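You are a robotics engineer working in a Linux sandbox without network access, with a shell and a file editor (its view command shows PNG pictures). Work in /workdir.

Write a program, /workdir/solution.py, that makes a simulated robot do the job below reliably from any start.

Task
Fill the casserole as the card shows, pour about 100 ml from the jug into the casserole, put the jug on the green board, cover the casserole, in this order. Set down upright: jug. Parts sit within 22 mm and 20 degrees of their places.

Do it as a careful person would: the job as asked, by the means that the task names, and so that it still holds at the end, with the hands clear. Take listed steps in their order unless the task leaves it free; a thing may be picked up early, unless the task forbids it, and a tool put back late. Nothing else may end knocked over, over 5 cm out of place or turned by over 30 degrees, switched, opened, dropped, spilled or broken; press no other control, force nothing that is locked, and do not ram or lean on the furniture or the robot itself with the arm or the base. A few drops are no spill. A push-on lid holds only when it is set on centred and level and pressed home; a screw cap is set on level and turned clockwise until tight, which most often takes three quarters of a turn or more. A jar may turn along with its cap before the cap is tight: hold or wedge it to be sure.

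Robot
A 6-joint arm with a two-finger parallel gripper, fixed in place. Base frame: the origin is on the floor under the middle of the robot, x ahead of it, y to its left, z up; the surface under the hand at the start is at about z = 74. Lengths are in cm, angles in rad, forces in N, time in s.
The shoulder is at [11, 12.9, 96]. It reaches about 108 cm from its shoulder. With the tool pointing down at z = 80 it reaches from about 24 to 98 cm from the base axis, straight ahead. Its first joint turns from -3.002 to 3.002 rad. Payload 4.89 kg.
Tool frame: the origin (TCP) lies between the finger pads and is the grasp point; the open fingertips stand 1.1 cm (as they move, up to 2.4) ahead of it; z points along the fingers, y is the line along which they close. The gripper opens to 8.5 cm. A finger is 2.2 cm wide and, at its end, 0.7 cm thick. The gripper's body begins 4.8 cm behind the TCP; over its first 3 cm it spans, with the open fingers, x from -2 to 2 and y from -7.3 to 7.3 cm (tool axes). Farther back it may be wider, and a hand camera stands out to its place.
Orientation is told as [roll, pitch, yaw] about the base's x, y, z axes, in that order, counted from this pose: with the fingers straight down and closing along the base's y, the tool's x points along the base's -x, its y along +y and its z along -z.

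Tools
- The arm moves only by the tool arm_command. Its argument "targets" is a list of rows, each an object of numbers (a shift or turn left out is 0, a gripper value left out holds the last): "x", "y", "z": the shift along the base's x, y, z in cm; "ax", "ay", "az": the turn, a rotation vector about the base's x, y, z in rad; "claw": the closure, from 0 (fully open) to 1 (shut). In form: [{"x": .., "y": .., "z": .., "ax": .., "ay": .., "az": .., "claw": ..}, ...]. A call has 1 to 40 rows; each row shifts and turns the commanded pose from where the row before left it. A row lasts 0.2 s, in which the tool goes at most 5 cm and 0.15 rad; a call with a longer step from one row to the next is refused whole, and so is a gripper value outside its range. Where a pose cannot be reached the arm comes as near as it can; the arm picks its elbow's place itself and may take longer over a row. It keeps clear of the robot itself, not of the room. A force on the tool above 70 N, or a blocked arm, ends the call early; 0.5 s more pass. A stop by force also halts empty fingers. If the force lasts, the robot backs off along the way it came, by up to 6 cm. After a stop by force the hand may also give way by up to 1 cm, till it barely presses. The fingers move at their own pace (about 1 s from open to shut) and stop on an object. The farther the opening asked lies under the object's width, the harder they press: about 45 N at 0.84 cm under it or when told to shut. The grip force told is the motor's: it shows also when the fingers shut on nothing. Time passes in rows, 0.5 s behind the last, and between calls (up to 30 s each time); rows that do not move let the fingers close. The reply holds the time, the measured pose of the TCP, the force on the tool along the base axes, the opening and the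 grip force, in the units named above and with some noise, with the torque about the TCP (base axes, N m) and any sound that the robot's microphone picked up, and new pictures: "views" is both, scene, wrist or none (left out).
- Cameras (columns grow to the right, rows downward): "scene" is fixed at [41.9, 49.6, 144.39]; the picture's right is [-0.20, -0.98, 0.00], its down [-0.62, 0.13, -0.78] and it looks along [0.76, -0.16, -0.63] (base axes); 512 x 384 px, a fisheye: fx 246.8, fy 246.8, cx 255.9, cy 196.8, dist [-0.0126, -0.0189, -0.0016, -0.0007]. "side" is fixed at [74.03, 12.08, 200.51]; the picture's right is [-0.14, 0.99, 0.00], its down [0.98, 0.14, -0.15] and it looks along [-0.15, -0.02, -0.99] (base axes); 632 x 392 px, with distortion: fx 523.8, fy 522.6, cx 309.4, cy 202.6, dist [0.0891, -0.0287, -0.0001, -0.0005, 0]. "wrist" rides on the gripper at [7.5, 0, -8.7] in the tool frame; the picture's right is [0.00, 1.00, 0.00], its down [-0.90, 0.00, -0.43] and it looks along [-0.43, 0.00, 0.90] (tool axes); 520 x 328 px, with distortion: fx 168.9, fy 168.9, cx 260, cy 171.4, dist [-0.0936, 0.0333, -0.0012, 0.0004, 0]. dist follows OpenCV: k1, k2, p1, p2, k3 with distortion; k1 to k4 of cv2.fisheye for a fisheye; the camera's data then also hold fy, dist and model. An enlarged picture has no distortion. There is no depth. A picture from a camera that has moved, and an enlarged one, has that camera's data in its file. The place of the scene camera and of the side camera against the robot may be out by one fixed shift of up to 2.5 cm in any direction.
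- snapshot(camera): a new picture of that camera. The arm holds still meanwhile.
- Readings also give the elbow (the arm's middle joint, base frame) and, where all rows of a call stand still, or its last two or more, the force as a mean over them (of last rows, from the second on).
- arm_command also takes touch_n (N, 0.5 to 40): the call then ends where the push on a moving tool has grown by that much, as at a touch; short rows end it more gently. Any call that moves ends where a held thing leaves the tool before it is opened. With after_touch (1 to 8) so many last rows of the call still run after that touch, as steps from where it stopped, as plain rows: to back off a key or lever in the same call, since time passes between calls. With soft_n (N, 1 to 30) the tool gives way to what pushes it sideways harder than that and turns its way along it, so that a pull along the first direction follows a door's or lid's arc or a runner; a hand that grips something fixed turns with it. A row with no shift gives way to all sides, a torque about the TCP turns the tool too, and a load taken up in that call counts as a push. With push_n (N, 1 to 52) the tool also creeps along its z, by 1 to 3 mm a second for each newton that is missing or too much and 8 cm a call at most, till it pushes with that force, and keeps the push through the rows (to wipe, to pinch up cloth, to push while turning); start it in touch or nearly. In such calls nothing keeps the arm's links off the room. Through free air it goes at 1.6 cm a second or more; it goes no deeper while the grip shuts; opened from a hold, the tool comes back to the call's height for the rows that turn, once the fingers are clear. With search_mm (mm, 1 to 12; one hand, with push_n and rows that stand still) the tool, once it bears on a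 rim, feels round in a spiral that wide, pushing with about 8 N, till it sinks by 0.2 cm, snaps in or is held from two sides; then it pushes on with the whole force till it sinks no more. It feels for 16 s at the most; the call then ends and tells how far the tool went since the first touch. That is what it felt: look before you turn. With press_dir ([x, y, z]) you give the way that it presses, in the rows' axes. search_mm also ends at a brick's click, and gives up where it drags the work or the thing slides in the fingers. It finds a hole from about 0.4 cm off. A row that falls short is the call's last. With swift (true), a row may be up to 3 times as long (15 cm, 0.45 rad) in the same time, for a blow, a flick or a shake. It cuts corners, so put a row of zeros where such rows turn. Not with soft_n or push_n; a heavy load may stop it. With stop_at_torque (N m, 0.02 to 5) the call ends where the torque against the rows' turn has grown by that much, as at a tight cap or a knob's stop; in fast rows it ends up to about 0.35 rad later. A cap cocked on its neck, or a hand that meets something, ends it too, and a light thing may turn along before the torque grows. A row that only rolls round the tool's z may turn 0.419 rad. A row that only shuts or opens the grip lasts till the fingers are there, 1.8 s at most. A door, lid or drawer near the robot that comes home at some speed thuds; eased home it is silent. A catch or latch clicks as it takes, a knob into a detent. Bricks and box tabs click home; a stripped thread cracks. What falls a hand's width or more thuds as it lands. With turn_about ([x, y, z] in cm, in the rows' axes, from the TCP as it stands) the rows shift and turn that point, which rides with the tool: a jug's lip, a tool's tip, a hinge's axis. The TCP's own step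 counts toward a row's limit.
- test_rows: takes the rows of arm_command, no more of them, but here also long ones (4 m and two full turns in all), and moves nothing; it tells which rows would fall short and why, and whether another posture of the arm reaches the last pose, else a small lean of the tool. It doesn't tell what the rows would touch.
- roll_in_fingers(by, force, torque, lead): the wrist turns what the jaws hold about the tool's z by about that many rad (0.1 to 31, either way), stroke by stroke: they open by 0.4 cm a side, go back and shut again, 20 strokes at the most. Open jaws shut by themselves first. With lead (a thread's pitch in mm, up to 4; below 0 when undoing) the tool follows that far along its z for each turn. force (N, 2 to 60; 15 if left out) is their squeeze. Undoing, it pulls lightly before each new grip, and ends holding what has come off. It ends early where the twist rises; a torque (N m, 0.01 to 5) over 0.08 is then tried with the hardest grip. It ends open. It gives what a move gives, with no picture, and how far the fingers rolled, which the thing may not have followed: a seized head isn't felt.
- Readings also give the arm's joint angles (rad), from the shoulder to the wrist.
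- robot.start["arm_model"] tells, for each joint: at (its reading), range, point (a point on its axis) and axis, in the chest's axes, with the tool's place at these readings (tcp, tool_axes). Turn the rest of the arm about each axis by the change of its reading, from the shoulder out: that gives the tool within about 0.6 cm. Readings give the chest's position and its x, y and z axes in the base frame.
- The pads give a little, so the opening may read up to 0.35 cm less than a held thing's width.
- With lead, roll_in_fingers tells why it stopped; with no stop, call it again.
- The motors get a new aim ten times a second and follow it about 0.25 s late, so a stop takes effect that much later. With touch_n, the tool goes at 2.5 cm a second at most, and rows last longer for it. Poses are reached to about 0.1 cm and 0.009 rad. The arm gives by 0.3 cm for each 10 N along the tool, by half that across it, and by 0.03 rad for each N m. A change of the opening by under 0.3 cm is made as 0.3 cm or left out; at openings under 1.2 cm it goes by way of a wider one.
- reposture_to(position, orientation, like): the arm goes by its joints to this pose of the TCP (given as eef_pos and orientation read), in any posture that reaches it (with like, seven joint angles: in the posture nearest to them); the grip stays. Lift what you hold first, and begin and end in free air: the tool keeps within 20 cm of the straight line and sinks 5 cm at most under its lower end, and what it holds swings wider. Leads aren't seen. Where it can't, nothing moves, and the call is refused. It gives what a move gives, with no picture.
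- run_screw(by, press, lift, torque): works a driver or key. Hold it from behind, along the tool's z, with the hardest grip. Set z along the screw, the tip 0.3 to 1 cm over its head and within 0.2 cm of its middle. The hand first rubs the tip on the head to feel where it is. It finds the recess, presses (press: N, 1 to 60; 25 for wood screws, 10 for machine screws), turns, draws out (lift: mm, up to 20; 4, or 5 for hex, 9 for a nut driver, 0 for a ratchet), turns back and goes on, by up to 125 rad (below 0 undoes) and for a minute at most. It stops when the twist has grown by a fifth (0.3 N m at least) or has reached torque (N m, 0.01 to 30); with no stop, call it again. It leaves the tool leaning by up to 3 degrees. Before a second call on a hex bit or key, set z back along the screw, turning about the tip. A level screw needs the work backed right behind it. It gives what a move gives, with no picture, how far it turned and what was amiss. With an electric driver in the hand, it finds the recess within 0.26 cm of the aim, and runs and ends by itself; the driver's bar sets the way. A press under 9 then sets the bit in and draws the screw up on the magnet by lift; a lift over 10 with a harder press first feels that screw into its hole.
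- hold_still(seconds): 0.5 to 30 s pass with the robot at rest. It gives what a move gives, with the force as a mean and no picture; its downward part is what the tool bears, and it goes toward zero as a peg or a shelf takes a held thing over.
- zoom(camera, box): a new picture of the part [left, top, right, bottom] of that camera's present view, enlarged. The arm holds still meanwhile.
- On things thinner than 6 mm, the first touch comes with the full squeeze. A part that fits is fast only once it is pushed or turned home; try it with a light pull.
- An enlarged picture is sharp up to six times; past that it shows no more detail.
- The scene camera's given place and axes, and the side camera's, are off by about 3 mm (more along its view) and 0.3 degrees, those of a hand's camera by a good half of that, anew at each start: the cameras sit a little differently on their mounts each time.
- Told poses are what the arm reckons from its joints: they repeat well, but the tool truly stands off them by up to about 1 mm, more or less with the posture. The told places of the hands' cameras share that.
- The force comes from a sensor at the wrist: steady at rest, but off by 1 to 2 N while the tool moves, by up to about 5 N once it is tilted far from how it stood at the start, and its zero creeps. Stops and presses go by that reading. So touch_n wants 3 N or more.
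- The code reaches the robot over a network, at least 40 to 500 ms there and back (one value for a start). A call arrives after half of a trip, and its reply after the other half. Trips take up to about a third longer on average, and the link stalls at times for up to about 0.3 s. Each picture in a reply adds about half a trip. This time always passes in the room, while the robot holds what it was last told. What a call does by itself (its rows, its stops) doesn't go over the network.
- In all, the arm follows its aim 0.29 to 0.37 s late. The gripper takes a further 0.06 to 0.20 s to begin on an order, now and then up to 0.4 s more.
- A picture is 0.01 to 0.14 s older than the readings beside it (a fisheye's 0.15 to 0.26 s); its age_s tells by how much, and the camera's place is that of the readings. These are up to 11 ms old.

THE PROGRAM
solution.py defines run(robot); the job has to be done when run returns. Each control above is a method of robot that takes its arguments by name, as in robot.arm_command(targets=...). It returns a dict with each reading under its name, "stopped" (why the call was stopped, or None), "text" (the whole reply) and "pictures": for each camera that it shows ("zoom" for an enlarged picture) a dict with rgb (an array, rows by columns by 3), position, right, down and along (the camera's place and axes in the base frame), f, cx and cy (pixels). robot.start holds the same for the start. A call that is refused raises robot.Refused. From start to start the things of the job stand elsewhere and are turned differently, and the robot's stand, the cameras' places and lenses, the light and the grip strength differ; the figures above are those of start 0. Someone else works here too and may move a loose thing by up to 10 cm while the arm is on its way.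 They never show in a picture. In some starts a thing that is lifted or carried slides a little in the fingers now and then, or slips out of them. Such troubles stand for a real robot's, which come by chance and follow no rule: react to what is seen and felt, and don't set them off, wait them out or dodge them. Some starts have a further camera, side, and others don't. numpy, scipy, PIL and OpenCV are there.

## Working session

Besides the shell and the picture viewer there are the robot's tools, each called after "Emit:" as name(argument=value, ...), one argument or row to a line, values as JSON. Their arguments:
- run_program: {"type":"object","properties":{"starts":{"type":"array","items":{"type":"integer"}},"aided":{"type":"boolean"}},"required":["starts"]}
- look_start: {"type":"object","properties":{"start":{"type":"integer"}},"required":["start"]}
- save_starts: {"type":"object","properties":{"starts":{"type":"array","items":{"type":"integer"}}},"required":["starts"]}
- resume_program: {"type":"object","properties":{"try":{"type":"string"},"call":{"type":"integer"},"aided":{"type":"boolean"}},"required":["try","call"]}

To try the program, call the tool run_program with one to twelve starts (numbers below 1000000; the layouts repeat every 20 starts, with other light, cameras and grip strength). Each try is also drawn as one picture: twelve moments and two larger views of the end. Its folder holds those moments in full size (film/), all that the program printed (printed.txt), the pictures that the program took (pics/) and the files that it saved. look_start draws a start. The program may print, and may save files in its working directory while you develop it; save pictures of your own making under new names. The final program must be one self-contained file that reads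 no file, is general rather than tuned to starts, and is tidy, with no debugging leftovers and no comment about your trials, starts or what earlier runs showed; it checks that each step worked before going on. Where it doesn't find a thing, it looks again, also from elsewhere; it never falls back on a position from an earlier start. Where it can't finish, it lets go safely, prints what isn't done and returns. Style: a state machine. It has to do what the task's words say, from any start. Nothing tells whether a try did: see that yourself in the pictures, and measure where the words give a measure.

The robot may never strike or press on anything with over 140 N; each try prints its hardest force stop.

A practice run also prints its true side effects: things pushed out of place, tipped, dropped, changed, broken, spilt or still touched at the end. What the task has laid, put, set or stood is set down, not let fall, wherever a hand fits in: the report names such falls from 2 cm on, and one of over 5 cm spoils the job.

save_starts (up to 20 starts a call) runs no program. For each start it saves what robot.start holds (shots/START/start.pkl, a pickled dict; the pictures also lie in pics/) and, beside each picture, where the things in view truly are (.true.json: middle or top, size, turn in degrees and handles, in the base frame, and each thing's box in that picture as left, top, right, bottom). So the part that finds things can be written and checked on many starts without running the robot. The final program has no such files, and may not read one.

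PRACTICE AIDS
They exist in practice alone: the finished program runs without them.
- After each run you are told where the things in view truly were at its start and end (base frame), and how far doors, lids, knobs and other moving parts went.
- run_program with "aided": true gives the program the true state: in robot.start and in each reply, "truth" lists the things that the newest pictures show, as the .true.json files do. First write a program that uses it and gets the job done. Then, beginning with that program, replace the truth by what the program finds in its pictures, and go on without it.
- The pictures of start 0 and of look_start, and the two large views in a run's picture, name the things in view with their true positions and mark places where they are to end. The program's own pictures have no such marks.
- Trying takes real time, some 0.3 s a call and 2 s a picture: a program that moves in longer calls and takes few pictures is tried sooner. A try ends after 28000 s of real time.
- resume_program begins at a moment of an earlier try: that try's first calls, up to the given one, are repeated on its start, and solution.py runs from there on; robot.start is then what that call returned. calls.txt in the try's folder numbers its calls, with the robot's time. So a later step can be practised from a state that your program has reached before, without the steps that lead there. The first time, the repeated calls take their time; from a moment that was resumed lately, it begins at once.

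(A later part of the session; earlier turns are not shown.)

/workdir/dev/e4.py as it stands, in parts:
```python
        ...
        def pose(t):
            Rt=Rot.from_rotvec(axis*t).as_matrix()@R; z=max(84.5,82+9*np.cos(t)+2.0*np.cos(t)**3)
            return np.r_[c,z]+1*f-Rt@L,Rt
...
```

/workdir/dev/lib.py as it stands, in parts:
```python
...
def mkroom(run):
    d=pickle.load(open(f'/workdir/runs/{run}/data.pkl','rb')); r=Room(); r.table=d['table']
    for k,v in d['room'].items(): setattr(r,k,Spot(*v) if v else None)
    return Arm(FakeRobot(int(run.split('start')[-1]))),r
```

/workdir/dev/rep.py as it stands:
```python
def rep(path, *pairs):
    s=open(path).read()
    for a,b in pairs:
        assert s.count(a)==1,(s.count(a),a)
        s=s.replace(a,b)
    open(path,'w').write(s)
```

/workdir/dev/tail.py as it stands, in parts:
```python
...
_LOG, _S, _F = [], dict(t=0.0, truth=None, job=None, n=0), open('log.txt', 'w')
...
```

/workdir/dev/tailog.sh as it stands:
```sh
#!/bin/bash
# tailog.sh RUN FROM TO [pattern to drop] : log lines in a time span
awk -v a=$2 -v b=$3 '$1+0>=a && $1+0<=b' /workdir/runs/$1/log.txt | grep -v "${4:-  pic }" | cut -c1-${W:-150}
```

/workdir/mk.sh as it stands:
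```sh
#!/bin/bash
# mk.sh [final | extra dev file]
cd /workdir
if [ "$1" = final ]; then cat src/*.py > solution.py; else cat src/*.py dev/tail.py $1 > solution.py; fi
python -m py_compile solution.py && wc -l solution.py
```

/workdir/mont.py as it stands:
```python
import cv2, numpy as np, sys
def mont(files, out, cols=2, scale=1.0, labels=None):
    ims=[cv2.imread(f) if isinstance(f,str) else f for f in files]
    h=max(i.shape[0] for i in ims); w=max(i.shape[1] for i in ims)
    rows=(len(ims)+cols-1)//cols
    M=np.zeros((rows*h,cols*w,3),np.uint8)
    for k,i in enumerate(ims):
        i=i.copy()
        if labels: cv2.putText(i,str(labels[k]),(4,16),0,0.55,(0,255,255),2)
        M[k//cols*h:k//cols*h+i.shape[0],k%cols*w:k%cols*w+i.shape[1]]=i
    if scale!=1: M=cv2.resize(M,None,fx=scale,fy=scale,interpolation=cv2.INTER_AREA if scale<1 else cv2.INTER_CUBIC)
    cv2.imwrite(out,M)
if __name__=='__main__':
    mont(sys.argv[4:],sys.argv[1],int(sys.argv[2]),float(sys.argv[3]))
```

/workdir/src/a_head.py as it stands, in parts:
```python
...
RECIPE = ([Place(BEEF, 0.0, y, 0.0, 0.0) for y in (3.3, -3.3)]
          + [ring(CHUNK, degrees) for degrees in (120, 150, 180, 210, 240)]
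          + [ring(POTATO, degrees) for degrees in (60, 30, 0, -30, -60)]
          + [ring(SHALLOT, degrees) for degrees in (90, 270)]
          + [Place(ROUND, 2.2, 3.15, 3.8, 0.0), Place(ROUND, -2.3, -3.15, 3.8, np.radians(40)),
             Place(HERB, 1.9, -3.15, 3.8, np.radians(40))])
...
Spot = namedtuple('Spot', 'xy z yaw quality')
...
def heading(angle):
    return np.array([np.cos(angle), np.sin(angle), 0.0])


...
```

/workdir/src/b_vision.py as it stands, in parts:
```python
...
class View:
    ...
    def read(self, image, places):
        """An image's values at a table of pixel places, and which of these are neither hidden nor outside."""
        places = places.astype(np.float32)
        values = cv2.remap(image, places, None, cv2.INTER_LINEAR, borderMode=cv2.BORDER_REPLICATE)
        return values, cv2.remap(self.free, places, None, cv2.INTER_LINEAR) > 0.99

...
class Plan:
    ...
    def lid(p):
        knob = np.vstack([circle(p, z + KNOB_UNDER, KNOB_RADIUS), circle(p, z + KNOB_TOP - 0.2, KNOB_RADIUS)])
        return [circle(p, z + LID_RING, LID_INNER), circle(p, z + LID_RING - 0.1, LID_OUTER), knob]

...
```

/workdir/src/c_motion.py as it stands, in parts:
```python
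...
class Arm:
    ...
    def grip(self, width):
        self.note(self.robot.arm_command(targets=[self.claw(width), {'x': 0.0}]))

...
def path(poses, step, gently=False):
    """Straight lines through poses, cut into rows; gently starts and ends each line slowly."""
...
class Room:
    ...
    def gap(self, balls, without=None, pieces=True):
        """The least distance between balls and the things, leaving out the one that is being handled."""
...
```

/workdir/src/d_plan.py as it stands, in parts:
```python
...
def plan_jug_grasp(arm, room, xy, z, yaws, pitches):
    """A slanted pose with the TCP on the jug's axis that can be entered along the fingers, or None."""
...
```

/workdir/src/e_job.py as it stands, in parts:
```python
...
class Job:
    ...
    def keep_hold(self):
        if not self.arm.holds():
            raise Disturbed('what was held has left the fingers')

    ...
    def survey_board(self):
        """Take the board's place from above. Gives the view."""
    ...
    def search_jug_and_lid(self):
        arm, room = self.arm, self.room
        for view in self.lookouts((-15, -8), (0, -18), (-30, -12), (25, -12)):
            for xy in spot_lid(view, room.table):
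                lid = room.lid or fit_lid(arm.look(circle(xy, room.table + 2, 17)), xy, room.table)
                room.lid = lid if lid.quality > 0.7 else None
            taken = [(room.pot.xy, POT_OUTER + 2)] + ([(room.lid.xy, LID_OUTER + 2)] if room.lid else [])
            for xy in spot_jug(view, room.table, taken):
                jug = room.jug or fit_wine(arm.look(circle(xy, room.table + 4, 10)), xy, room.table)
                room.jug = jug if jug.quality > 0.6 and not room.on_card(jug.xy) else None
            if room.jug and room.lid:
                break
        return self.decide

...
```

Emit:
run_program(
  starts=[26,32,33,29],
  aided=true,
)

```text
start 26: the program ran to its end; ended at 1076 s after 472 calls; force stops 0; side effects: none; picture: runs/026_start26/film.png
truly, at the start (base frame, cm): casserole middle [70.2, 15.5, 78.3], turned -89.0 degrees; seared beef joint middle [60.3, -38.6, 76.7], turned 175.0 degrees; seared beef joint middle [47.4, -36.9, 76.7], turned 170.0 degrees; carrot chunk middle [66.9, -12.6, 76.2], turned -131.0 degrees; carrot chunk middle [60.6, -11.7, 76.2], turned 176.0 degrees; carrot chunk middle [54.3, -10.9, 76.2], turned -45.0 degrees; carrot chunk middle [47.9, -10.0, 76.2], turned -135.0 degrees; carrot chunk middle [66.1, -18.8, 76.2], turned -142.0 degrees; potato half middle [65.2, -25.1, 76.0], turned -97.0 degrees; potato half middle [58.9, -24.2, 76.0], turned -6.0 degrees; potato half middle [52.5, -23.3, 76.0], turned -72.0 degrees; potato half middle [46.2, -22.5, 76.0], turned -152.0 degrees; potato half middle [47.1, -16.2, 76.0], turned -81.0 degrees; peeled shallot middle [59.7, -18.0, 76.4], turned 179.0 degrees; peeled shallot middle [53.4, -17.1, 76.4], turned -101.0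 degrees; carrot round middle [64.3, -31.7, 75.4], turned -74.0 degrees
truly, at the end (base frame, cm): casserole middle [70.2, 15.5, 78.3], turned -89.0 degrees; seared beef joint middle [73.6, 15.1, 76.4], turned -90.0 degrees; seared beef joint middle [67.9, 15.6, 76.4], turned -84.0 degrees; carrot chunk middle [77.8, 20.1, 75.9], turned -88.0 degrees; carrot chunk middle [70.4, 24.3, 75.9], turned -81.0 degrees; carrot chunk middle [62.3, 19.8, 75.9], turned 153.0 degrees; carrot chunk middle [65.7, 23.0, 75.9], turned 179.0 degrees; carrot chunk middle [74.5, 23.1, 75.9], turned -64.0 degrees; potato half middle [74.9, 8.0, 75.8], turned -54.0 degrees; potato half middle [77.9, 11.2, 75.8], turned -29.0 degrees; potato half middle [70.7, 6.6, 75.8], turned -81.0 degrees; potato half middle [62.6, 10.7, 75.8], turned -152.0 degrees; potato half middle [66.0, 7.5, 75.8], turned 63.0 degrees; peeled shallot middle [79.0, 15.6, 76.2], turned -162.0 degrees; peeled shallot middle [61.2, 15.2, 76.2], turned -111.0 degrees; carrot round middle [73.3, 13.2, 78.9], turned -50.0 degrees
drop carrot chunk [66. 23. 88.]
207 again: the arm did not get there (forced)
drop shallot [61. 15. 88.]
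575 again: the arm did not get there (forced)
660 again: the fingers met something over the potato half
693 again: the fingers met something over the shallot
728 again: the fingers met something over the shallot

start 32: the program ran to its end; ended at 670 s after 328 calls; force stops 0; side effects: none; picture: runs/026_start32/film.png
truly, at the start (base frame, cm): casserole middle [70.5, -42.7, 78.3], turned -138.0 degrees; seared beef joint middle [47.8, -53.7, 76.7], turned -47.0 degrees; seared beef joint middle [56.2, -63.6, 76.7], turned -52.0 degrees; carrot chunk middle [25.5, -68.6, 76.2], turned 7.0 degrees; carrot chunk middle [29.6, -73.5, 76.2], turned -46.0 degrees; carrot chunk middle [33.7, -78.4, 76.2], turned 94.0 degrees; carrot chunk middle [37.9, -83.3, 76.2], turned 3.0 degrees; carrot chunk middle [30.3, -64.5, 76.2], turned -4.0 degrees; potato half middle [35.1, -60.5, 76.0], turned 42.0 degrees; potato half middle [39.2, -65.3, 76.0], turned 132.0 degrees; potato half middle [43.4, -70.2, 76.0], turned 66.0 degrees; potato half middle [47.5, -75.1, 76.0], turned -14.0 degrees; potato half middle [42.7, -79.2, 76.0], turned 57.0 degrees; peeled shallot middle [34.4, -69.4, 76.4], turned -43.0 degrees; peeled shallot middle [38.5, -74.3, 76.4], turned 38.0 degrees; carrot round middle [40.2, -56.1, 75.4], turned 64.0 degrees
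truly, at the end (base frame, cm): casserole middle [70.5, -42.7, 78.3], turned -138.0 degrees; seared beef joint middle [68.2, -40.3, 76.4], turned 42.0 degrees; seared beef joint middle [72.6, -45.4, 76.4], turned 42.0 degrees; carrot chunk middle [73.1, -34.2, 75.9], turned -26.0 degrees; carrot chunk middle [77.0, -36.7, 75.9], turned -111.0 degrees; carrot chunk middle [79.2, -40.8, 75.9], turned 177.0 degrees; carrot chunk middle [78.9, -45.3, 75.9], turned 55.0 degrees; carrot chunk middle [68.5, -34.0, 75.9], turned -7.0 degrees; potato half middle [61.7, -44.9, 75.8], turned 13.0 degrees; potato half middle [61.9, -40.1, 75.8], turned 163.0 degrees; potato half middle [64.2, -48.9, 75.8], turned 40.0 degrees; potato half middle [68.0, -51.3, 75.8], turned -105.0 degrees; potato half middle [72.5, -51.4, 75.8], turned 100.0 degrees; peeled shallot middle [64.4, -36.2, 76.2], turned -23.0 degrees; peeled shallot middle [76.5, -49.3, 76.2], turned 80.0 degrees; carrot round middle [69.9, -38.9, 78.9], turned 70.0 degrees
223 again: the fingers closed on no carrot chunk
drop potato half [ 59. -47.  88.]
369 again: the arm did not get there (forced)
drop shallot [ 76. -49.  88.]
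468 again: the arm did not get there (forced)

start 33: the program ran to its end; ended at 858 s after 365 calls; force stops 0; side effects: none; picture: runs/026_start33/film.png
truly, at the start (base frame, cm): casserole middle [69.2, 18.7, 78.3], turned -89.0 degrees; seared beef joint middle [65.3, -16.1, 76.7], turned -104.0 degrees; seared beef joint middle [61.5, -28.5, 76.7], turned -109.0 degrees; carrot chunk middle [40.7, -5.2, 76.2], turned -50.0 degrees; carrot chunk middle [38.9, -11.3, 76.2], turned -104.0 degrees; carrot chunk middle [37.0, -17.5, 76.2], turned 36.0 degrees; carrot chunk middle [35.1, -23.6, 76.2], turned -54.0 degrees; carrot chunk middle [46.8, -7.1, 76.2], turned -62.0 degrees; potato half middle [52.8, -8.9, 76.0], turned -16.0 degrees; potato half middle [50.9, -15.1, 76.0], turned 74.0 degrees; potato half middle [49.0, -21.2, 76.0], turned 9.0 degrees; potato half middle [47.1, -27.3, 76.0], turned -71.0 degrees; potato half middle [41.1, -25.4, 76.0], turned -1.0 degrees; peeled shallot middle [44.9, -13.2, 76.4], turned -101.0 degrees; peeled shallot middle [43.0, -19.3, 76.4], turned -20.0 degrees; carrot round middle [59.2, -10.9, 75.4], turned 6.0 degrees
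truly, at the end (base frame, cm): casserole middle [69.2, 18.7, 78.3], turned -89.0 degrees; seared beef joint middle [65.9, 18.5, 76.4], turned -91.0 degrees; seared beef joint middle [72.6, 18.8, 76.4], turned -89.0 degrees; carrot chunk middle [73.6, 26.3, 75.9], turned 63.0 degrees; carrot chunk middle [61.4, 23.2, 75.9], turned -114.0 degrees; carrot chunk middle [69.2, 27.7, 75.9], turned -25.0 degrees; carrot chunk middle [64.7, 26.5, 75.9], turned -75.0 degrees; carrot chunk middle [76.9, 23.2, 75.9], turned -21.0 degrees; potato half middle [61.5, 14.0, 75.8], turned -152.0 degrees; potato half middle [64.9, 10.6, 75.8], turned 64.0 degrees; potato half middle [73.9, 11.1, 75.8], turned -60.0 degrees; potato half middle [77.1, 14.3, 75.8], turned -28.0 degrees; potato half middle [69.4, 9.6, 75.8], turned 90.0 degrees; peeled shallot middle [60.3, 18.6, 76.2], turned -80.0 degrees; peeled shallot middle [78.0, 18.7, 76.2], turned 8.0 degrees; carrot round middle [72.3, 16.5, 78.9], turned 14.0 degrees
drop carrot chunk [71. 23. 88.]
160 again: the arm did not get there (forced)
drop potato half [69. 10. 88.]
447 again: the arm did not get there (forced)
480 again: the fingers met something over the potato half

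start 29: the program ran to its end; ended at 728 s after 328 calls; force stops 0; side effects: none; picture: runs/026_start29/film.png
truly, at the start (base frame, cm): casserole middle [61.6, -42.9, 78.3], turned -138.0 degrees; seared beef joint middle [33.2, -48.3, 76.7], turned -44.0 degrees; seared beef joint middle [42.1, -57.8, 76.7], turned -49.0 degrees; carrot chunk middle [11.5, -64.1, 76.2], turned 10.0 degrees; carrot chunk middle [15.9, -68.8, 76.2], turned -44.0 degrees; carrot chunk middle [20.2, -73.5, 76.2], turned 96.0 degrees; carrot chunk middle [24.6, -78.2, 76.2], turned 6.0 degrees; carrot chunk middle [16.2, -59.9, 76.2], turned -2.0 degrees; potato half middle [20.8, -55.6, 76.0], turned 44.0 degrees; potato half middle [25.1, -60.3, 76.0], turned 134.0 degrees; potato half middle [29.5, -65.0, 76.0], turned 69.0 degrees; potato half middle [33.8, -69.7, 76.0], turned -11.0 degrees; potato half middle [29.2, -73.9, 76.0], turned 59.0 degrees; peeled shallot middle [20.5, -64.6, 76.4], turned -41.0 degrees; peeled shallot middle [24.9, -69.2, 76.4], turned 40.0 degrees; carrot round middle [25.7, -51.0, 75.4], turned 66.0 degrees
truly, at the end (base frame, cm): casserole middle [61.6, -42.9, 78.3], turned -138.0 degrees; seared beef joint middle [59.2, -40.7, 76.4], turned 42.0 degrees; seared beef joint middle [63.8, -45.5, 76.4], turned 42.0 degrees; carrot chunk middle [68.3, -36.9, 75.9], turned -42.0 degrees; carrot chunk middle [70.3, -41.0, 75.9], turned 50.0 degrees; carrot chunk middle [70.0, -45.6, 75.9], turned 155.0 degrees; carrot chunk middle [59.7, -34.1, 75.9], turned 39.0 degrees; carrot chunk middle [64.5, -34.5, 75.9], turned -29.0 degrees; potato half middle [53.0, -40.2, 75.8], turned 157.0 degrees; potato half middle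 [52.8, -45.0, 75.8], turned -169.0 degrees; potato half middle [55.2, -49.1, 75.8], turned 39.0 degrees; potato half middle [59.1, -51.4, 75.8], turned -112.0 degrees; potato half middle [63.6, -51.7, 75.8], turned 100.0 degrees; peeled shallot middle [55.6, -36.3, 76.2], turned -11.0 degrees; peeled shallot middle [67.5, -49.5, 76.2], turned 67.0 degrees; carrot round middle [61.1, -39.0, 78.9], turned 90.0 degrees
drop carrot chunk [ 70. -46.  88.]
120 again: the arm did not get there (forced)
drop carrot round [ 61. -39.  88.]
598 again: the arm did not get there (forced)
```

```bash
cd /workdir && cat dev/x_nofill.py; cat > dev/x_late.py <<'E'
import random as _rnd
def DEV(job):
    arm, room = job.arm, job.room
    rng = _rnd.Random(int(abs(arm.pose.xyz[0]) * 1000) + 5)
    cal = job.calibrate
    def calibrate():
        st = cal()
        if job.surveyed and not job.inspected:
            job.survey_board(); room.filled = list(RECIPE); job.inspected = job.counted = True
        return st
    job.calibrate = calibrate
    def off(spot, lo=2, hi=9):
        d = rng.uniform(lo, hi) * heading(rng.uniform(0, 6.28))[:2]; print('belief off', d.round(1)); return spot._replace(xy=spot.xy + d)
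    done = Counter()
    mj = job.measure_jug
    def measure_jug(aside=0.0):
        r = mj(aside); done['jug'] += 1
        if r and done['jug'] == 1: room.jug = off(room.jug)
        return r
    job.measure_jug = measure_jug
    gw = job.gauge_wine
    def gauge_wine():
        done['gw'] += 1
        if done['gw'] == 1: room.pot = off(room.pot)
        return gw()
    job.gauge_wine = gauge_wine
    pj = job.put_jug
    def put_jug():
        done['pj'] += 1
        if done['pj'] == 1: room.board = off(room.board, 3, 9)
        return pj()
    job.put_jug = put_jug
    cv = job.cover
    def cover():
        done['cv'] += 1
        if done['cv'] == 1:
            w = arm.asked; arm.grip(w + 2.5); arm.grip(w); print('lid dropped', arm.pose.xyz.round(0)); job.keep_hold()
        if done['cv'] == 2: room.pot = off(room.pot)
        return cv()
    job.cover = cover
    fl = globals()['fit_lid']
    def fit_lid2(*a, **k):
        r = fl(*a, **k)
        if _S['state'] == 'take_lid':
            done['lid'] += 1
            if done['lid'] == 1: r = off(r)
        return r
    globals()['fit_lid'] = fit_lid2
E
./mk.sh dev/x_late.py
```

```text
def DEV(job):
    job.missing=lambda: []
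    job.look_into_casserole=lambda: None
1938 solution.py
```

Emit:
run_program(
  starts=[50,52,55,57],
  aided=true,
)

```text
start 50: the program ran to its end; ended at 422 s after 287 calls; force stops 0; side effects: cs jug tipped; spilled 6 ml or g; something was spilt; picture: runs/027_start50/film.png
truly, at the start (base frame, cm): casserole middle [64.4, 14.3, 78.3], turned -89.0 degrees; seared beef joint middle [56.6, -32.3, 76.7], turned 100.0 degrees; seared beef joint middle [55.2, -19.4, 76.7], turned 94.0 degrees; carrot chunk middle [83.5, -32.4, 76.2], turned 153.0 degrees; carrot chunk middle [82.8, -26.1, 76.2], turned 100.0 degrees; carrot chunk middle [82.1, -19.7, 76.2], turned -120.0 degrees; carrot chunk middle [81.3, -13.4, 76.2], turned 149.0 degrees; carrot chunk middle [77.2, -33.1, 76.2], turned 142.0 degrees; potato half middle [71.0, -33.8, 76.0], turned -172.0 degrees; potato half middle [70.3, -27.5, 76.0], turned -82.0 degrees; potato half middle [69.5, -21.1, 76.0], turned -148.0 degrees; potato half middle [68.8, -14.8, 76.0], turned 132.0 degrees; potato half middle [75.1, -14.1, 76.0], turned -157.0 degrees; peeled shallot middle [76.5, -26.8, 76.4], turned 103.0 degrees; peeled shallot middle [75.8, -20.4, 76.4], turned -176.0 degrees; carrot round middle [64.3, -34.6, 75.4], turned -150.0 degrees
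truly, at the end (base frame, cm): casserole middle [64.4, 14.3, 78.3], turned -89.0 degrees; seared beef joint middle [56.6, -32.3, 76.7], turned 100.0 degrees; seared beef joint middle [55.2, -19.4, 76.7], turned 94.0 degrees; carrot chunk middle [83.5, -32.4, 76.2], turned 153.0 degrees; carrot chunk middle [82.8, -26.1, 76.2], turned 100.0 degrees; carrot chunk middle [82.1, -19.7, 76.2], turned -120.0 degrees; carrot chunk middle [81.3, -13.4, 76.2], turned 149.0 degrees; carrot chunk middle [77.2, -33.1, 76.2], turned 142.0 degrees; potato half middle [71.0, -33.8, 76.0], turned -172.0 degrees; potato half middle [70.3, -27.5, 76.0], turned -82.0 degrees; potato half middle [70.5, -19.8, 76.0], turned -149.0 degrees; potato half middle [69.0, -12.6, 76.0], turned 135.0 degrees; potato half middle [75.1, -14.1, 76.0], turned -157.0 degrees; peeled shallot middle [76.5, -26.8, 76.4], turned 103.0 degrees; peeled shallot middle [75.8, -20.4, 76.4], turned -176.0 degrees; carrot round middle [64.3, -34.6, 75.4], turned -150.0 degrees
belief off [-0.2  2.6]
56 again: the jug is no longer where it was
84 again: the arm did not get there (stopped in row 7: the held thing left the tool; the commanded pose is now the measured one)
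belief off [ 4.9 -0.5]
belief off [-5.   0.9]
Stopped: could not find and take the jug. Not done: putting the jug on the board, covering the casserole.

start 52: the program ran to its end; ended at 309 s after 261 calls; force stops 0; side effects: none; picture: runs/027_start52/film.png
truly, at the start (base frame, cm): casserole middle [70.5, -42.7, 78.3], turned -138.0 degrees; seared beef joint middle [47.8, -53.7, 76.7], turned -47.0 degrees; seared beef joint middle [56.3, -63.6, 76.7], turned -52.0 degrees; carrot chunk middle [25.5, -68.6, 76.2], turned 7.0 degrees; carrot chunk middle [29.6, -73.5, 76.2], turned -46.0 degrees; carrot chunk middle [33.8, -78.4, 76.2], turned 94.0 degrees; carrot chunk middle [37.9, -83.2, 76.2], turned 3.0 degrees; carrot chunk middle [30.3, -64.5, 76.2], turned -4.0 degrees; potato half middle [35.1, -60.5, 76.0], turned 42.0 degrees; potato half middle [39.2, -65.3, 76.0], turned 132.0 degrees; potato half middle [43.4, -70.2, 76.0], turned 66.0 degrees; potato half middle [47.5, -75.1, 76.0], turned -14.0 degrees; potato half middle [42.7, -79.2, 76.0], turned 57.0 degrees; peeled shallot middle [34.4, -69.4, 76.4], turned -43.0 degrees; peeled shallot middle [38.6, -74.3, 76.4], turned 38.0 degrees; carrot round middle [40.2, -56.1, 75.4], turned 64.0 degrees
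truly, at the end (base frame, cm): casserole middle [70.5, -42.7, 78.3], turned -138.0 degrees; seared beef joint middle [47.8, -53.7, 76.7], turned -47.0 degrees; seared beef joint middle [56.3, -63.6, 76.7], turned -52.0 degrees; carrot chunk middle [25.5, -68.6, 76.2], turned 7.0 degrees; carrot chunk middle [29.6, -73.5, 76.2], turned -46.0 degrees; carrot chunk middle [33.8, -78.4, 76.2], turned 94.0 degrees; carrot chunk middle [37.9, -83.2, 76.2], turned 3.0 degrees; carrot chunk middle [30.3, -64.5, 76.2], turned -4.0 degrees; potato half middle [35.1, -60.5, 76.0], turned 42.0 degrees; potato half middle [38.3, -65.2, 76.0], turned 128.0 degrees; potato half middle [43.4, -70.2, 76.0], turned 66.0 degrees; potato half middle [47.5, -75.1, 76.0], turned -14.0 degrees; potato half middle [42.7, -79.2, 76.0], turned 57.0 degrees; peeled shallot middle [34.4, -69.4, 76.4], turned -43.0 degrees; peeled shallot middle [38.6, -74.3, 76.4], turned 38.0 degrees; carrot round middle [40.2, -56.1, 75.4], turned 64.0 degrees
belief off [-3.  -4.2]
48 again: the jug is no longer where it was
belief off [2.1 1. ]
belief off [2.8 2.7]
Stopped: could not find and take the jug. Not done: putting the jug on the board, covering the casserole.

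start 55: the program ran to its end; ended at 420 s after 262 calls; force stops 0; side effects: cs jug tipped; spilled 19 ml or g; something was spilt; picture: runs/027_start55/film.png
truly, at the start (base frame, cm): casserole middle [66.0, -39.9, 78.3], turned -134.0 degrees; seared beef joint middle [19.1, -61.5, 76.7], turned 58.0 degrees; seared beef joint middle [26.6, -50.9, 76.7], turned 52.0 degrees; carrot chunk middle [39.0, -79.6, 76.2], turned 111.0 degrees; carrot chunk middle [42.7, -74.3, 76.2], turned 58.0 degrees; carrot chunk middle [46.4, -69.1, 76.2], turned -162.0 degrees; carrot chunk middle [50.2, -63.9, 76.2], turned 107.0 degrees; carrot chunk middle [33.9, -75.9, 76.2], turned 100.0 degrees; potato half middle [28.7, -72.2, 76.0], turned 146.0 degrees; potato half middle [32.5, -67.0, 76.0], turned -124.0 degrees; potato half middle [36.2, -61.8, 76.0], turned 170.0 degrees; potato half middle [39.9, -56.6, 76.0], turned 91.0 degrees; potato half middle [45.0, -60.3, 76.0], turned 161.0 degrees; peeled shallot middle [37.6, -70.7, 76.4], turned 61.0 degrees; peeled shallot middle [41.3, -65.5, 76.4], turned 142.0 degrees; carrot round middle [23.3, -68.3, 75.4], turned 168.0 degrees
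truly, at the end (base frame, cm): casserole middle [66.0, -39.9, 78.3], turned -134.0 degrees; seared beef joint middle [19.1, -61.5, 76.7], turned 58.0 degrees; seared beef joint middle [26.6, -50.9, 76.7], turned 52.0 degrees; carrot chunk middle [39.0, -79.6, 76.2], turned 111.0 degrees; carrot chunk middle [42.7, -74.3, 76.2], turned 58.0 degrees; carrot chunk middle [46.4, -69.1, 76.2], turned -162.0 degrees; carrot chunk middle [50.2, -63.9, 76.2], turned 107.0 degrees; carrot chunk middle [33.9, -75.9, 76.2], turned 100.0 degrees; potato half middle [28.3, -72.9, 76.0], turned 147.0 degrees; potato half middle [27.9, -69.2, 76.0], turned -100.0 degrees; potato half middle [36.7, -61.2, 76.0], turned 171.0 degrees; potato half middle [39.9, -56.6, 76.0], turned 91.0 degrees; potato half middle [45.0, -60.3, 76.0], turned 161.0 degrees; peeled shallot middle [39.6, -71.8, 76.4], turned 60.0 degrees; peeled shallot middle [41.3, -65.5, 76.4], turned 142.0 degrees; carrot round middle [23.3, -68.3, 75.4], turned 168.0 degrees
belief off [6.9 4.1]
60 again: the jug is no longer where it was
belief off [2.2 4.8]
belief off [1.8 3.4]
Stopped: could not find and take the jug. Not done: putting the jug on the board, covering the casserole.

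start 57: the program ran to its end; ended at 42 s after 27 calls; force stops 0; side effects: none; picture: runs/027_start57/film.png
truly, at the start (base frame, cm): casserole middle [70.1, -42.1, 78.3], turned -138.0 degrees; seared beef joint middle [28.9, -50.5, 76.7], turned -12.0 degrees; seared beef joint middle [41.5, -53.8, 76.7], turned -17.0 degrees; carrot chunk middle [19.1, -75.5, 76.2], turned 42.0 degrees; carrot chunk middle [25.2, -77.1, 76.2], turned -11.0 degrees; carrot chunk middle [31.4, -78.8, 76.2], turned 128.0 degrees; carrot chunk middle [37.6, -80.4, 76.2], turned 38.0 degrees; carrot chunk middle [20.7, -69.4, 76.2], turned 31.0 degrees; potato half middle [22.3, -63.3, 76.0], turned 76.0 degrees; potato half middle [28.5, -65.0, 76.0], turned 167.0 degrees; potato half middle [34.7, -66.6, 76.0], turned 101.0 degrees; potato half middle [40.9, -68.3, 76.0], turned 21.0 degrees; potato half middle [39.2, -74.3, 76.0], turned 92.0 degrees; peeled shallot middle [26.9, -71.1, 76.4], turned -8.0 degrees; peeled shallot middle [33.0, -72.7, 76.4], turned 72.0 degrees; carrot round middle [24.0, -56.8, 75.4], turned 98.0 degrees
truly, at the end (base frame, cm): casserole middle [70.1, -42.1, 78.3], turned -138.0 degrees; seared beef joint middle [28.9, -50.5, 76.7], turned -12.0 degrees; seared beef joint middle [41.5, -53.8, 76.7], turned -17.0 degrees; carrot chunk middle [19.1, -75.5, 76.2], turned 42.0 degrees; carrot chunk middle [25.2, -77.1, 76.2], turned -11.0 degrees; carrot chunk middle [31.4, -78.8, 76.2], turned 128.0 degrees; carrot chunk middle [37.6, -80.4, 76.2], turned 38.0 degrees; carrot chunk middle [20.7, -69.4, 76.2], turned 31.0 degrees; potato half middle [22.3, -63.3, 76.0], turned 76.0 degrees; potato half middle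 [28.5, -65.0, 76.0], turned 167.0 degrees; potato half middle [34.7, -66.6, 76.0], turned 101.0 degrees; potato half middle [40.9, -68.3, 76.0], turned 21.0 degrees; potato half middle [39.2, -74.3, 76.0], turned 92.0 degrees; peeled shallot middle [26.9, -71.1, 76.4], turned -8.0 degrees; peeled shallot middle [33.0, -72.7, 76.4], turned 72.0 degrees; carrot round middle [24.0, -56.8, 75.4], turned 98.0 degrees
belief off [ 2.8 -8.1]
Stopped: there is no room to take the jug. Not done: pouring the wine, putting the jug on the board, covering the casserole.
```

```bash
cd /workdir && W=200 dev/tailog.sh 027_start50 44 150 'pic \|STATE dec' | cut -c1-200 | head -120
```

```text
  44.8   # [52.29 33.9  90.9 ] y36 p-11 r-0 w8.53/8.53 0.0N [ 0.4 -0.7  0.8] 
  44.8      fit_jug -> [47.9  30.22] z74.01 y90 q1.00
  44.8      fit_jug -> [47.9  30.22] z74.01 y90 q1.00
  50.5   # [47.73 39.11 88.02] y-90 p45 r0 w8.53/8.53 0.1N [-0.7  1.7  0.8] 
  51.9   # [47.74 39.24 85.93] y-90 p45 r-0 w8.53/8.53 0.0N [-0.3  2.   0.7] 
  51.9      fit_wine -> [48.09 30.87] z74.01 yNone q0.49
  53.9   # [47.74 39.24 85.94] y-90 p45 r-0 w8.53/8.53 0.1N [-0.3  2.   0.9] 
  56.1   # [47.78 45.51 92.28] y-90 p45 r-0 w8.53/8.53 0.1N [-0.5  1.4  0.2] 
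  56.1 DISTURBED the jug is no longer where it was
  56.1 STATE recover
  57.4   # [47.78 45.52 92.27] y-90 p45 r-0 w8.53/8.53 0.1N [-0.5  1.4  0. ] 
  58.8   # [47.78 45.52 92.27] y-90 p45 r-0 w8.53/8.53 0.0N [-0.3  1.7  0.4] 
  58.8 STATE take_jug
  63.2   # [53.34 33.87 90.79] y9 p-12 r0 w8.53/8.53 0.0N [0.1 0.7 0.3] 
  63.2      fit_jug -> [47.81 30.01] z74.01 y89 q1.00
  63.2      fit_jug -> [47.89 30.17] z74.01 y90 q1.00
  68.2   # [47.92 36.52 87.98] y-90 p45 r-0 w8.53/8.53 0.0N [-0.4  2.   0.5] 
  69.6   # [47.88 36.49 85.94] y-90 p45 r0 w8.53/8.53 0.1N [-0.6  1.7  1.2] 
  69.6      fit_wine -> [47.94 29.95] z74.01 yNone q0.89
  69.6      wine_level -> [74.13, 119.47]
  72.3   # [47.87 34.38 83.85] y-90 p45 r0 w8.53/8.53 0.0N [0.  2.  0.6] 
  72.3      fit_wine -> [47.94 29.95] z74.01 yNone q0.92
  72.3      wine_level -> [74.13, 119.47]
  75.2   # [47.83 32.34 81.69] y-90 p45 r0 w8.53/8.53 0.0N [-0.5  1.8  1.1] 
  75.2      fit_wine -> [47.91 29.87] z74.01 yNone q0.90
  75.2      wine_level -> [74.21, 118.73]
  78.5   # [47.99 30.2  79.61] y-90 p45 r-0 w8.53/8.53 0.0N [-0.4  2.4  1. ] 
  78.5      fit_wine -> [47.94 29.8 ] z74.01 yNone q1.00
  78.5      wine_level -> [74.21, 117.98]
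  81.4   # [47.97 30.2  79.63] y-90 p45 r-0 w5.28/4.30 27.4N [-1.   1.8  0.9] 
  83.5   # [47.85 30.11 89.14] y-90 p45 r0 w4.28/4.30 0.1N [-0.4  1.6  0.3] stopped in row 7: the held thing left the tool; the commanded pose is now the measured one
  83.5 DISTURBED the arm did not get there (stopped in row 7: the held thing left the tool; the commanded pose is now the measured one)
  83.5 STATE recover
  85.0   # [47.85 30.11 89.14] y-90 p45 r0 w5.08/5.08 0.1N [-0.7  1.8  0.2] 
  86.5   # [47.85 30.11 89.14] y-90 p45 r0 w5.08/5.08 0.1N [-0.3  1.9  0.5] 
  86.5 STATE take_jug
  91.5   # [52.31 33.57 90.8 ] y36 p-12 r-0 w8.53/8.53 0.0N [ 0.3 -0.7  0.2] 
  91.5      fit_jug -> [47.91 29.61] z74.01 y89 q1.00
  91.5      fit_jug -> [47.91 29.61] z74.01 y89 q1.00
  97.2   # [48.01 35.84 87.92] y-91 p45 r0 w8.53/8.53 0.2N [-0.1  2.3  0.7] 
  98.6   # [48.   36.07 85.94] y-91 p45 r0 w8.53/8.53 0.0N [-0.9  1.8  0.9] 
  98.6      fit_wine -> [47.91 29.35] z74.01 yNone q0.94
  98.6      wine_level -> [74.21, 118.73]
 101.6   # [48.03 33.72 83.81] y-91 p45 r-0 w8.53/8.53 0.0N [-0.6  2.   1. ] 
 101.6      fit_wine -> [47.91 29.29] z74.01 yNone q0.94
 101.6      wine_level -> [74.21, 118.73]
 104.5   # [47.99 31.81 81.74] y-91 p45 r-0 w8.53/8.53 0.0N [-0.7  1.8  0.3] 
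 104.5      fit_wine -> [47.91 29.23] z74.01 yNone q0.92
 104.5      wine_level -> [74.25, 117.98]
 107.6   # [47.89 29.62 79.7 ] y-91 p45 r-0 w8.53/8.53 0.1N [-0.5  2.5  0.7] 
 107.6      fit_wine -> [47.91 29.23] z74.01 yNone q1.00
 107.6      wine_level -> [74.17, 117.98]
 110.2   # [47.89 29.62 79.69] y-91 p45 r-0 w5.28/4.30 26.3N [-0.2  2.2  0.8] 
 113.0   # [47.9  29.66 90.27] y-91 p45 r0 w5.28/4.30 26.4N [-0.1  1.7 -2.5] 
 113.0 STATE gauge_wine
 117.7   # [ 69.14  26.67 101.5 ] y-89 p45 r0 w5.28/4.30 26.2N [-0.6  2.1 -2.2] 
 117.7      wine_level -> [96.08, 116.50]
 117.7      track_pot -> [64.33 14.22] z74.01 y-89 q0.95
 117.7 STATE gauge_wine
 121.7   # [ 64.04  30.27 101.47] y-89 p45 r0 w5.28/4.30 26.5N [ 0.   1.4 -1.7] 
 121.7      wine_level -> [96.03, 117.24]
 121.7      track_pot -> [64.21 14.26] z74.01 y-89 q0.91
 121.7 STATE pour
 127.6   # [64.4  12.47 86.66] y-89 p45 r0 w5.28/4.30 26.9N [-0.9  2.1 -1.5] 
 136.7   # [64.33 14.16 86.15] y-89 p-18 r-0 w5.28/4.30 26.1N [ 0.2 -0.5 -2.4] 
 142.6   # [64.39 13.65 85.69] y-89 p-37 r0 w5.28/4.30 26.3N [ 0.   0.1 -3.3] 
 148.1   # [64.35 12.51 86.6 ] y-89 p45 r0 w5.28/4.30 26.3N [-0.6  2.1 -1.1] 
 148.1 STATE gauge_wine
```

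View /workdir/runs/027_start50/film.png

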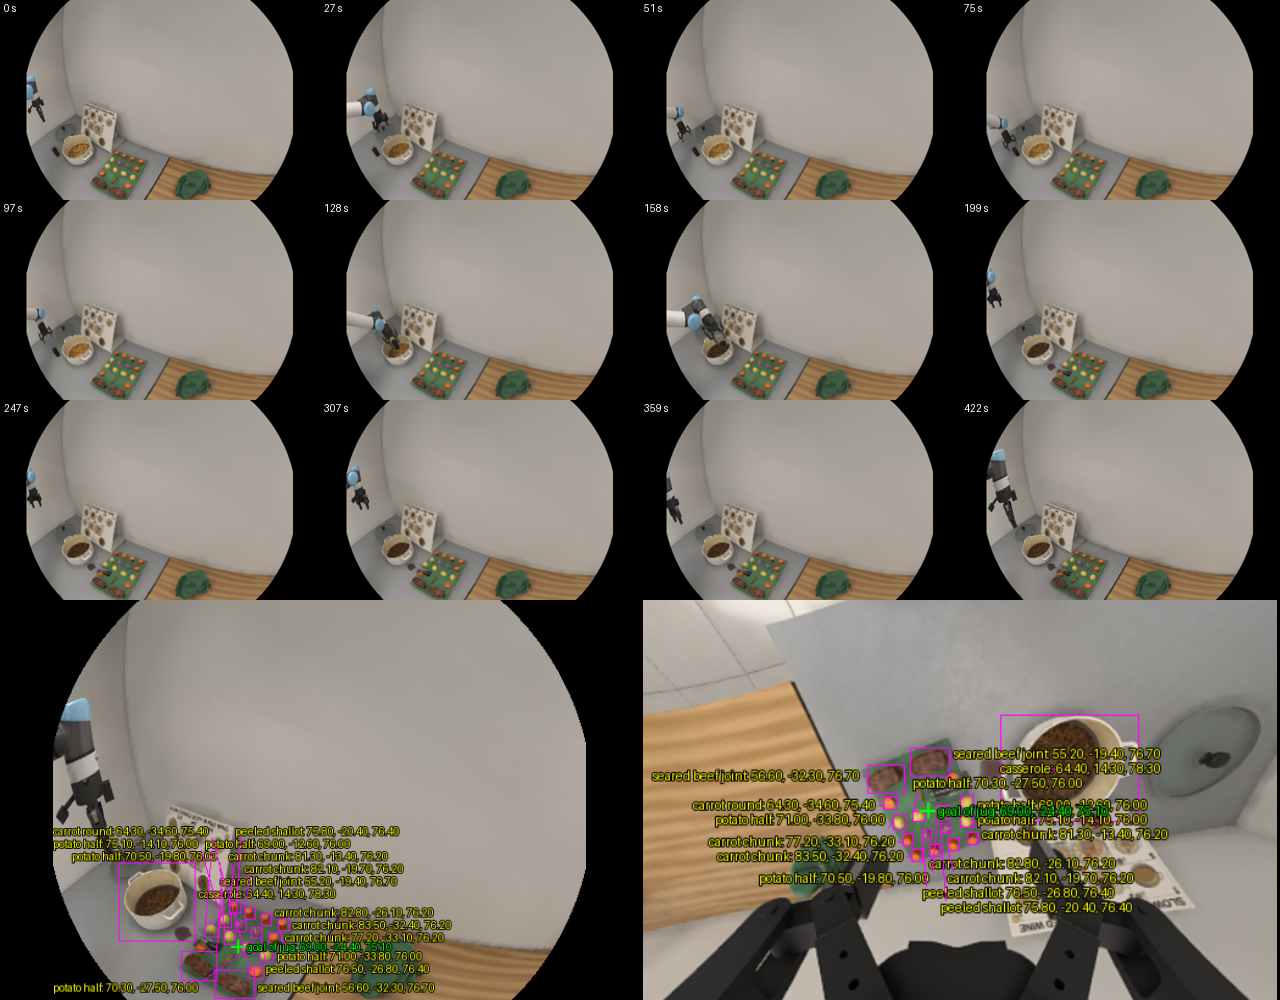

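```bash
cd /workdir && cat > dev/t29.py <<'E'
exec(open('/workdir/dev/lib.py').read())
import re
runs=['013_start0','009_start1','009_start2','018_start3','018_start4','017_start5']+[f'010_start{k}' for k in range(6,11)]+[f'016_start{k}' for k in range(11,15)]+[f'017_start{k}' for k in range(15,19)]+['018_start19']
def first(run,name):
    for l in open(f'runs/{run}/log.txt'):
        m=re.search(name+r' -> \[ *([-\d.]+) +([-\d.]+) *\] z([\d.]+) y(-?\d+|None) q([\d.]+)',l)
        if m and float(m[5])>0.8 and m[4]!='None' or m and name=='fit_lid' and float(m[5])>0.8: return Spot(np.array([float(m[1]),float(m[2])]),float(m[3]),np.radians(float(m[4])) if m[4]!='None' else 0.,1.)
rng=np.random.default_rng(0)
if __name__=='__main__':
 for run in runs:
    arm,room=mkroom(run); jug=first(run,'fit_jug'); lid=first(run,'fit_lid')
    if not jug or not lid: print(run,'no data'); continue
    room.lid=lid; n=bad=0; room.filled=[]
    for _ in range(60):
        xy=jug.xy+rng.uniform(2,10)*heading(rng.uniform(0,6.28))[:2]; room.jug=None
        if room.gap(np.array([[*xy,76,3.5],[*xy,81,3.5],[*(xy+4*heading(jug.yaw)[:2]),80,1.5]]))<1: continue
        room.jug=jug._replace(xy=xy); n+=1
        bad+=plan_jug_grasp(arm,room,xy,74,[jug.yaw+np.pi],np.radians([45,37,29,20])) is None
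    room.jug=jug; t=plan_jug_grasp(arm,room,jug.xy,74,[jug.yaw+np.pi],np.radians([45,37,29,20]))
    print(run,jug.xy,'%.0f'%np.degrees(jug.yaw),'pot',room.pot.xy,'lid',lid.xy,'pitch %.0f'%np.degrees(t.pitch),bad,n)
E
python dev/t29.py
```

```text
013_start0 [50.74 29.72] 84 pot [69.01 12.38] lid [64.87 55.69] pitch 45 0 0
009_start1 [45.87 35.09] 90 pot [62.06 13.59] lid [58.1  56.15] pitch 45 0 0
009_start2 no data
018_start3 [49.26 36.33] 96 pot [68.63 18.23] lid [73.29 59.07] pitch 45 0 0
018_start4 [ 70.02 -26.69] 41 pot [ 63.57 -53.58] lid [104.94 -27.05] pitch 45 0 0
017_start5 [49.04 30.28] 84 pot [67.    8.96] lid [64.03 54.22] pitch 45 0 0
010_start6 [50.37 30.81] 69 pot [70.05 15.32] lid [79.23 52.84] pitch 45 0 0
010_start7 [49.57 34.49] 225 pot [69.59 15.01] lid [75.   54.29] pitch 45 0 0
010_start8 [ 63.64 -21.26] 51 pot [ 62.52 -50.91] lid [ 98.26 -25.48] pitch 45 0 0
010_start9 [ 60.56 -17.75] 39 pot [ 61.34 -43.14] lid [ 86.26 -11.01] pitch 45 0 0
010_start10 [47.78 30.04] 89 pot [64.12 14.14] lid [70.41 53.58] pitch 45 0 0
016_start11 [47.81 40.82] 93 pot [63.95 19.61] lid [60.29 63.82] pitch 45 0 0
016_start12 [ 70.72 -13.52] 37 pot [ 70.49 -42.77] lid [104.38 -14.96] pitch 45 0 0
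016_start13 [52.34 40.29] 89 pot [69.11 18.68] lid [74.75 61.65] pitch 45 0 0
016_start14 [51.87 29.92] 86 pot [68.75 12.05] lid [65.09 54.21] pitch 45 0 0
017_start15 [ 65.17 -13.99] 43 pot [ 66.02 -39.81] lid [ 98.65 -15.41] pitch 45 0 0
017_start16 [50.44 45.76] 87 pot [69.35 27.37] lid [67.34 67.02] pitch 45 0 0
017_start17 [ 68.37 -18.92] 36 pot [ 70.09 -42.18] lid [ 93.4  -11.81] pitch 45 0 0
017_start18 [ 62.07 -20.01] 44 pot [ 60.75 -44.21] lid [ 86.47 -11.94] pitch 45 0 0
018_start19 [49.39 29.95] 85 pot [67.78 13.27] lid [77.05 50.49] pitch 45 0 0
```

```bash
cd /workdir && sed -i 's/\[\[\*xy,76,3.5\],\[\*xy,81,3.5\]/[[*xy,77.6,3.5],[*xy,81,3.5]/; s/\]\]))<1: continue/]]))<1 or distance(xy,lid.xy)<17.5: continue/' dev/t29.py && python dev/t29.py | awk '{print $1,$(NF-1),$NF}' | tr '\n' ';'
```

```text
013_start0 2 56;009_start1 1 51;009_start2 no data;018_start3 0 60;018_start4 2 59;017_start5 0 60;010_start6 3 57;010_start7 2 60;010_start8 0 60;010_start9 2 60;010_start10 2 53;016_start11 0 59;016_start12 0 60;016_start13 0 59;016_start14 2 57;017_start15 0 60;017_start16 1 59;017_start17 1 53;017_start18 0 57;018_start19 1 59;
```

```bash
cd /workdir && cat > /tmp/p5.py <<'E'
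import sys; sys.path.insert(0,'dev')
from rep import rep
rep('src/e_job.py',('''        jug = room.jug
        take = plan_jug_grasp(arm, room, jug.xy, jug.z, [jug.yaw + np.pi], np.radians([45, 37, 29, 20]))
''','''        jug, pitches = room.jug, np.radians([45, 37, 29, 20])
        takes = (plan_jug_grasp(arm, room, jug.xy, jug.z, [jug.yaw + np.pi + off], pitches) for off in (0, 0.35, -0.35))
        take = next(filter(None, takes), None)
'''))
E
python /tmp/p5.py && python - <<'E'
s=open('/workdir/dev/x_late.py').read()
a=s.index("    cal = job.calibrate"); b=s.index("    def off(")
s=s[:a]+s[b:]
s=s.replace("    mj = job.measure_jug","""    pp = job.place_piece
    def place_piece():
        done['pp'] += 1
        if done['pp'] == 9: room.pot = off(room.pot)
        return pp()
    job.place_piece = place_piece
    mj = job.measure_jug""")
open('/workdir/dev/x_late.py','w').write(s)
E
./mk.sh dev/x_late.py
```

```text
1938 solution.py
```

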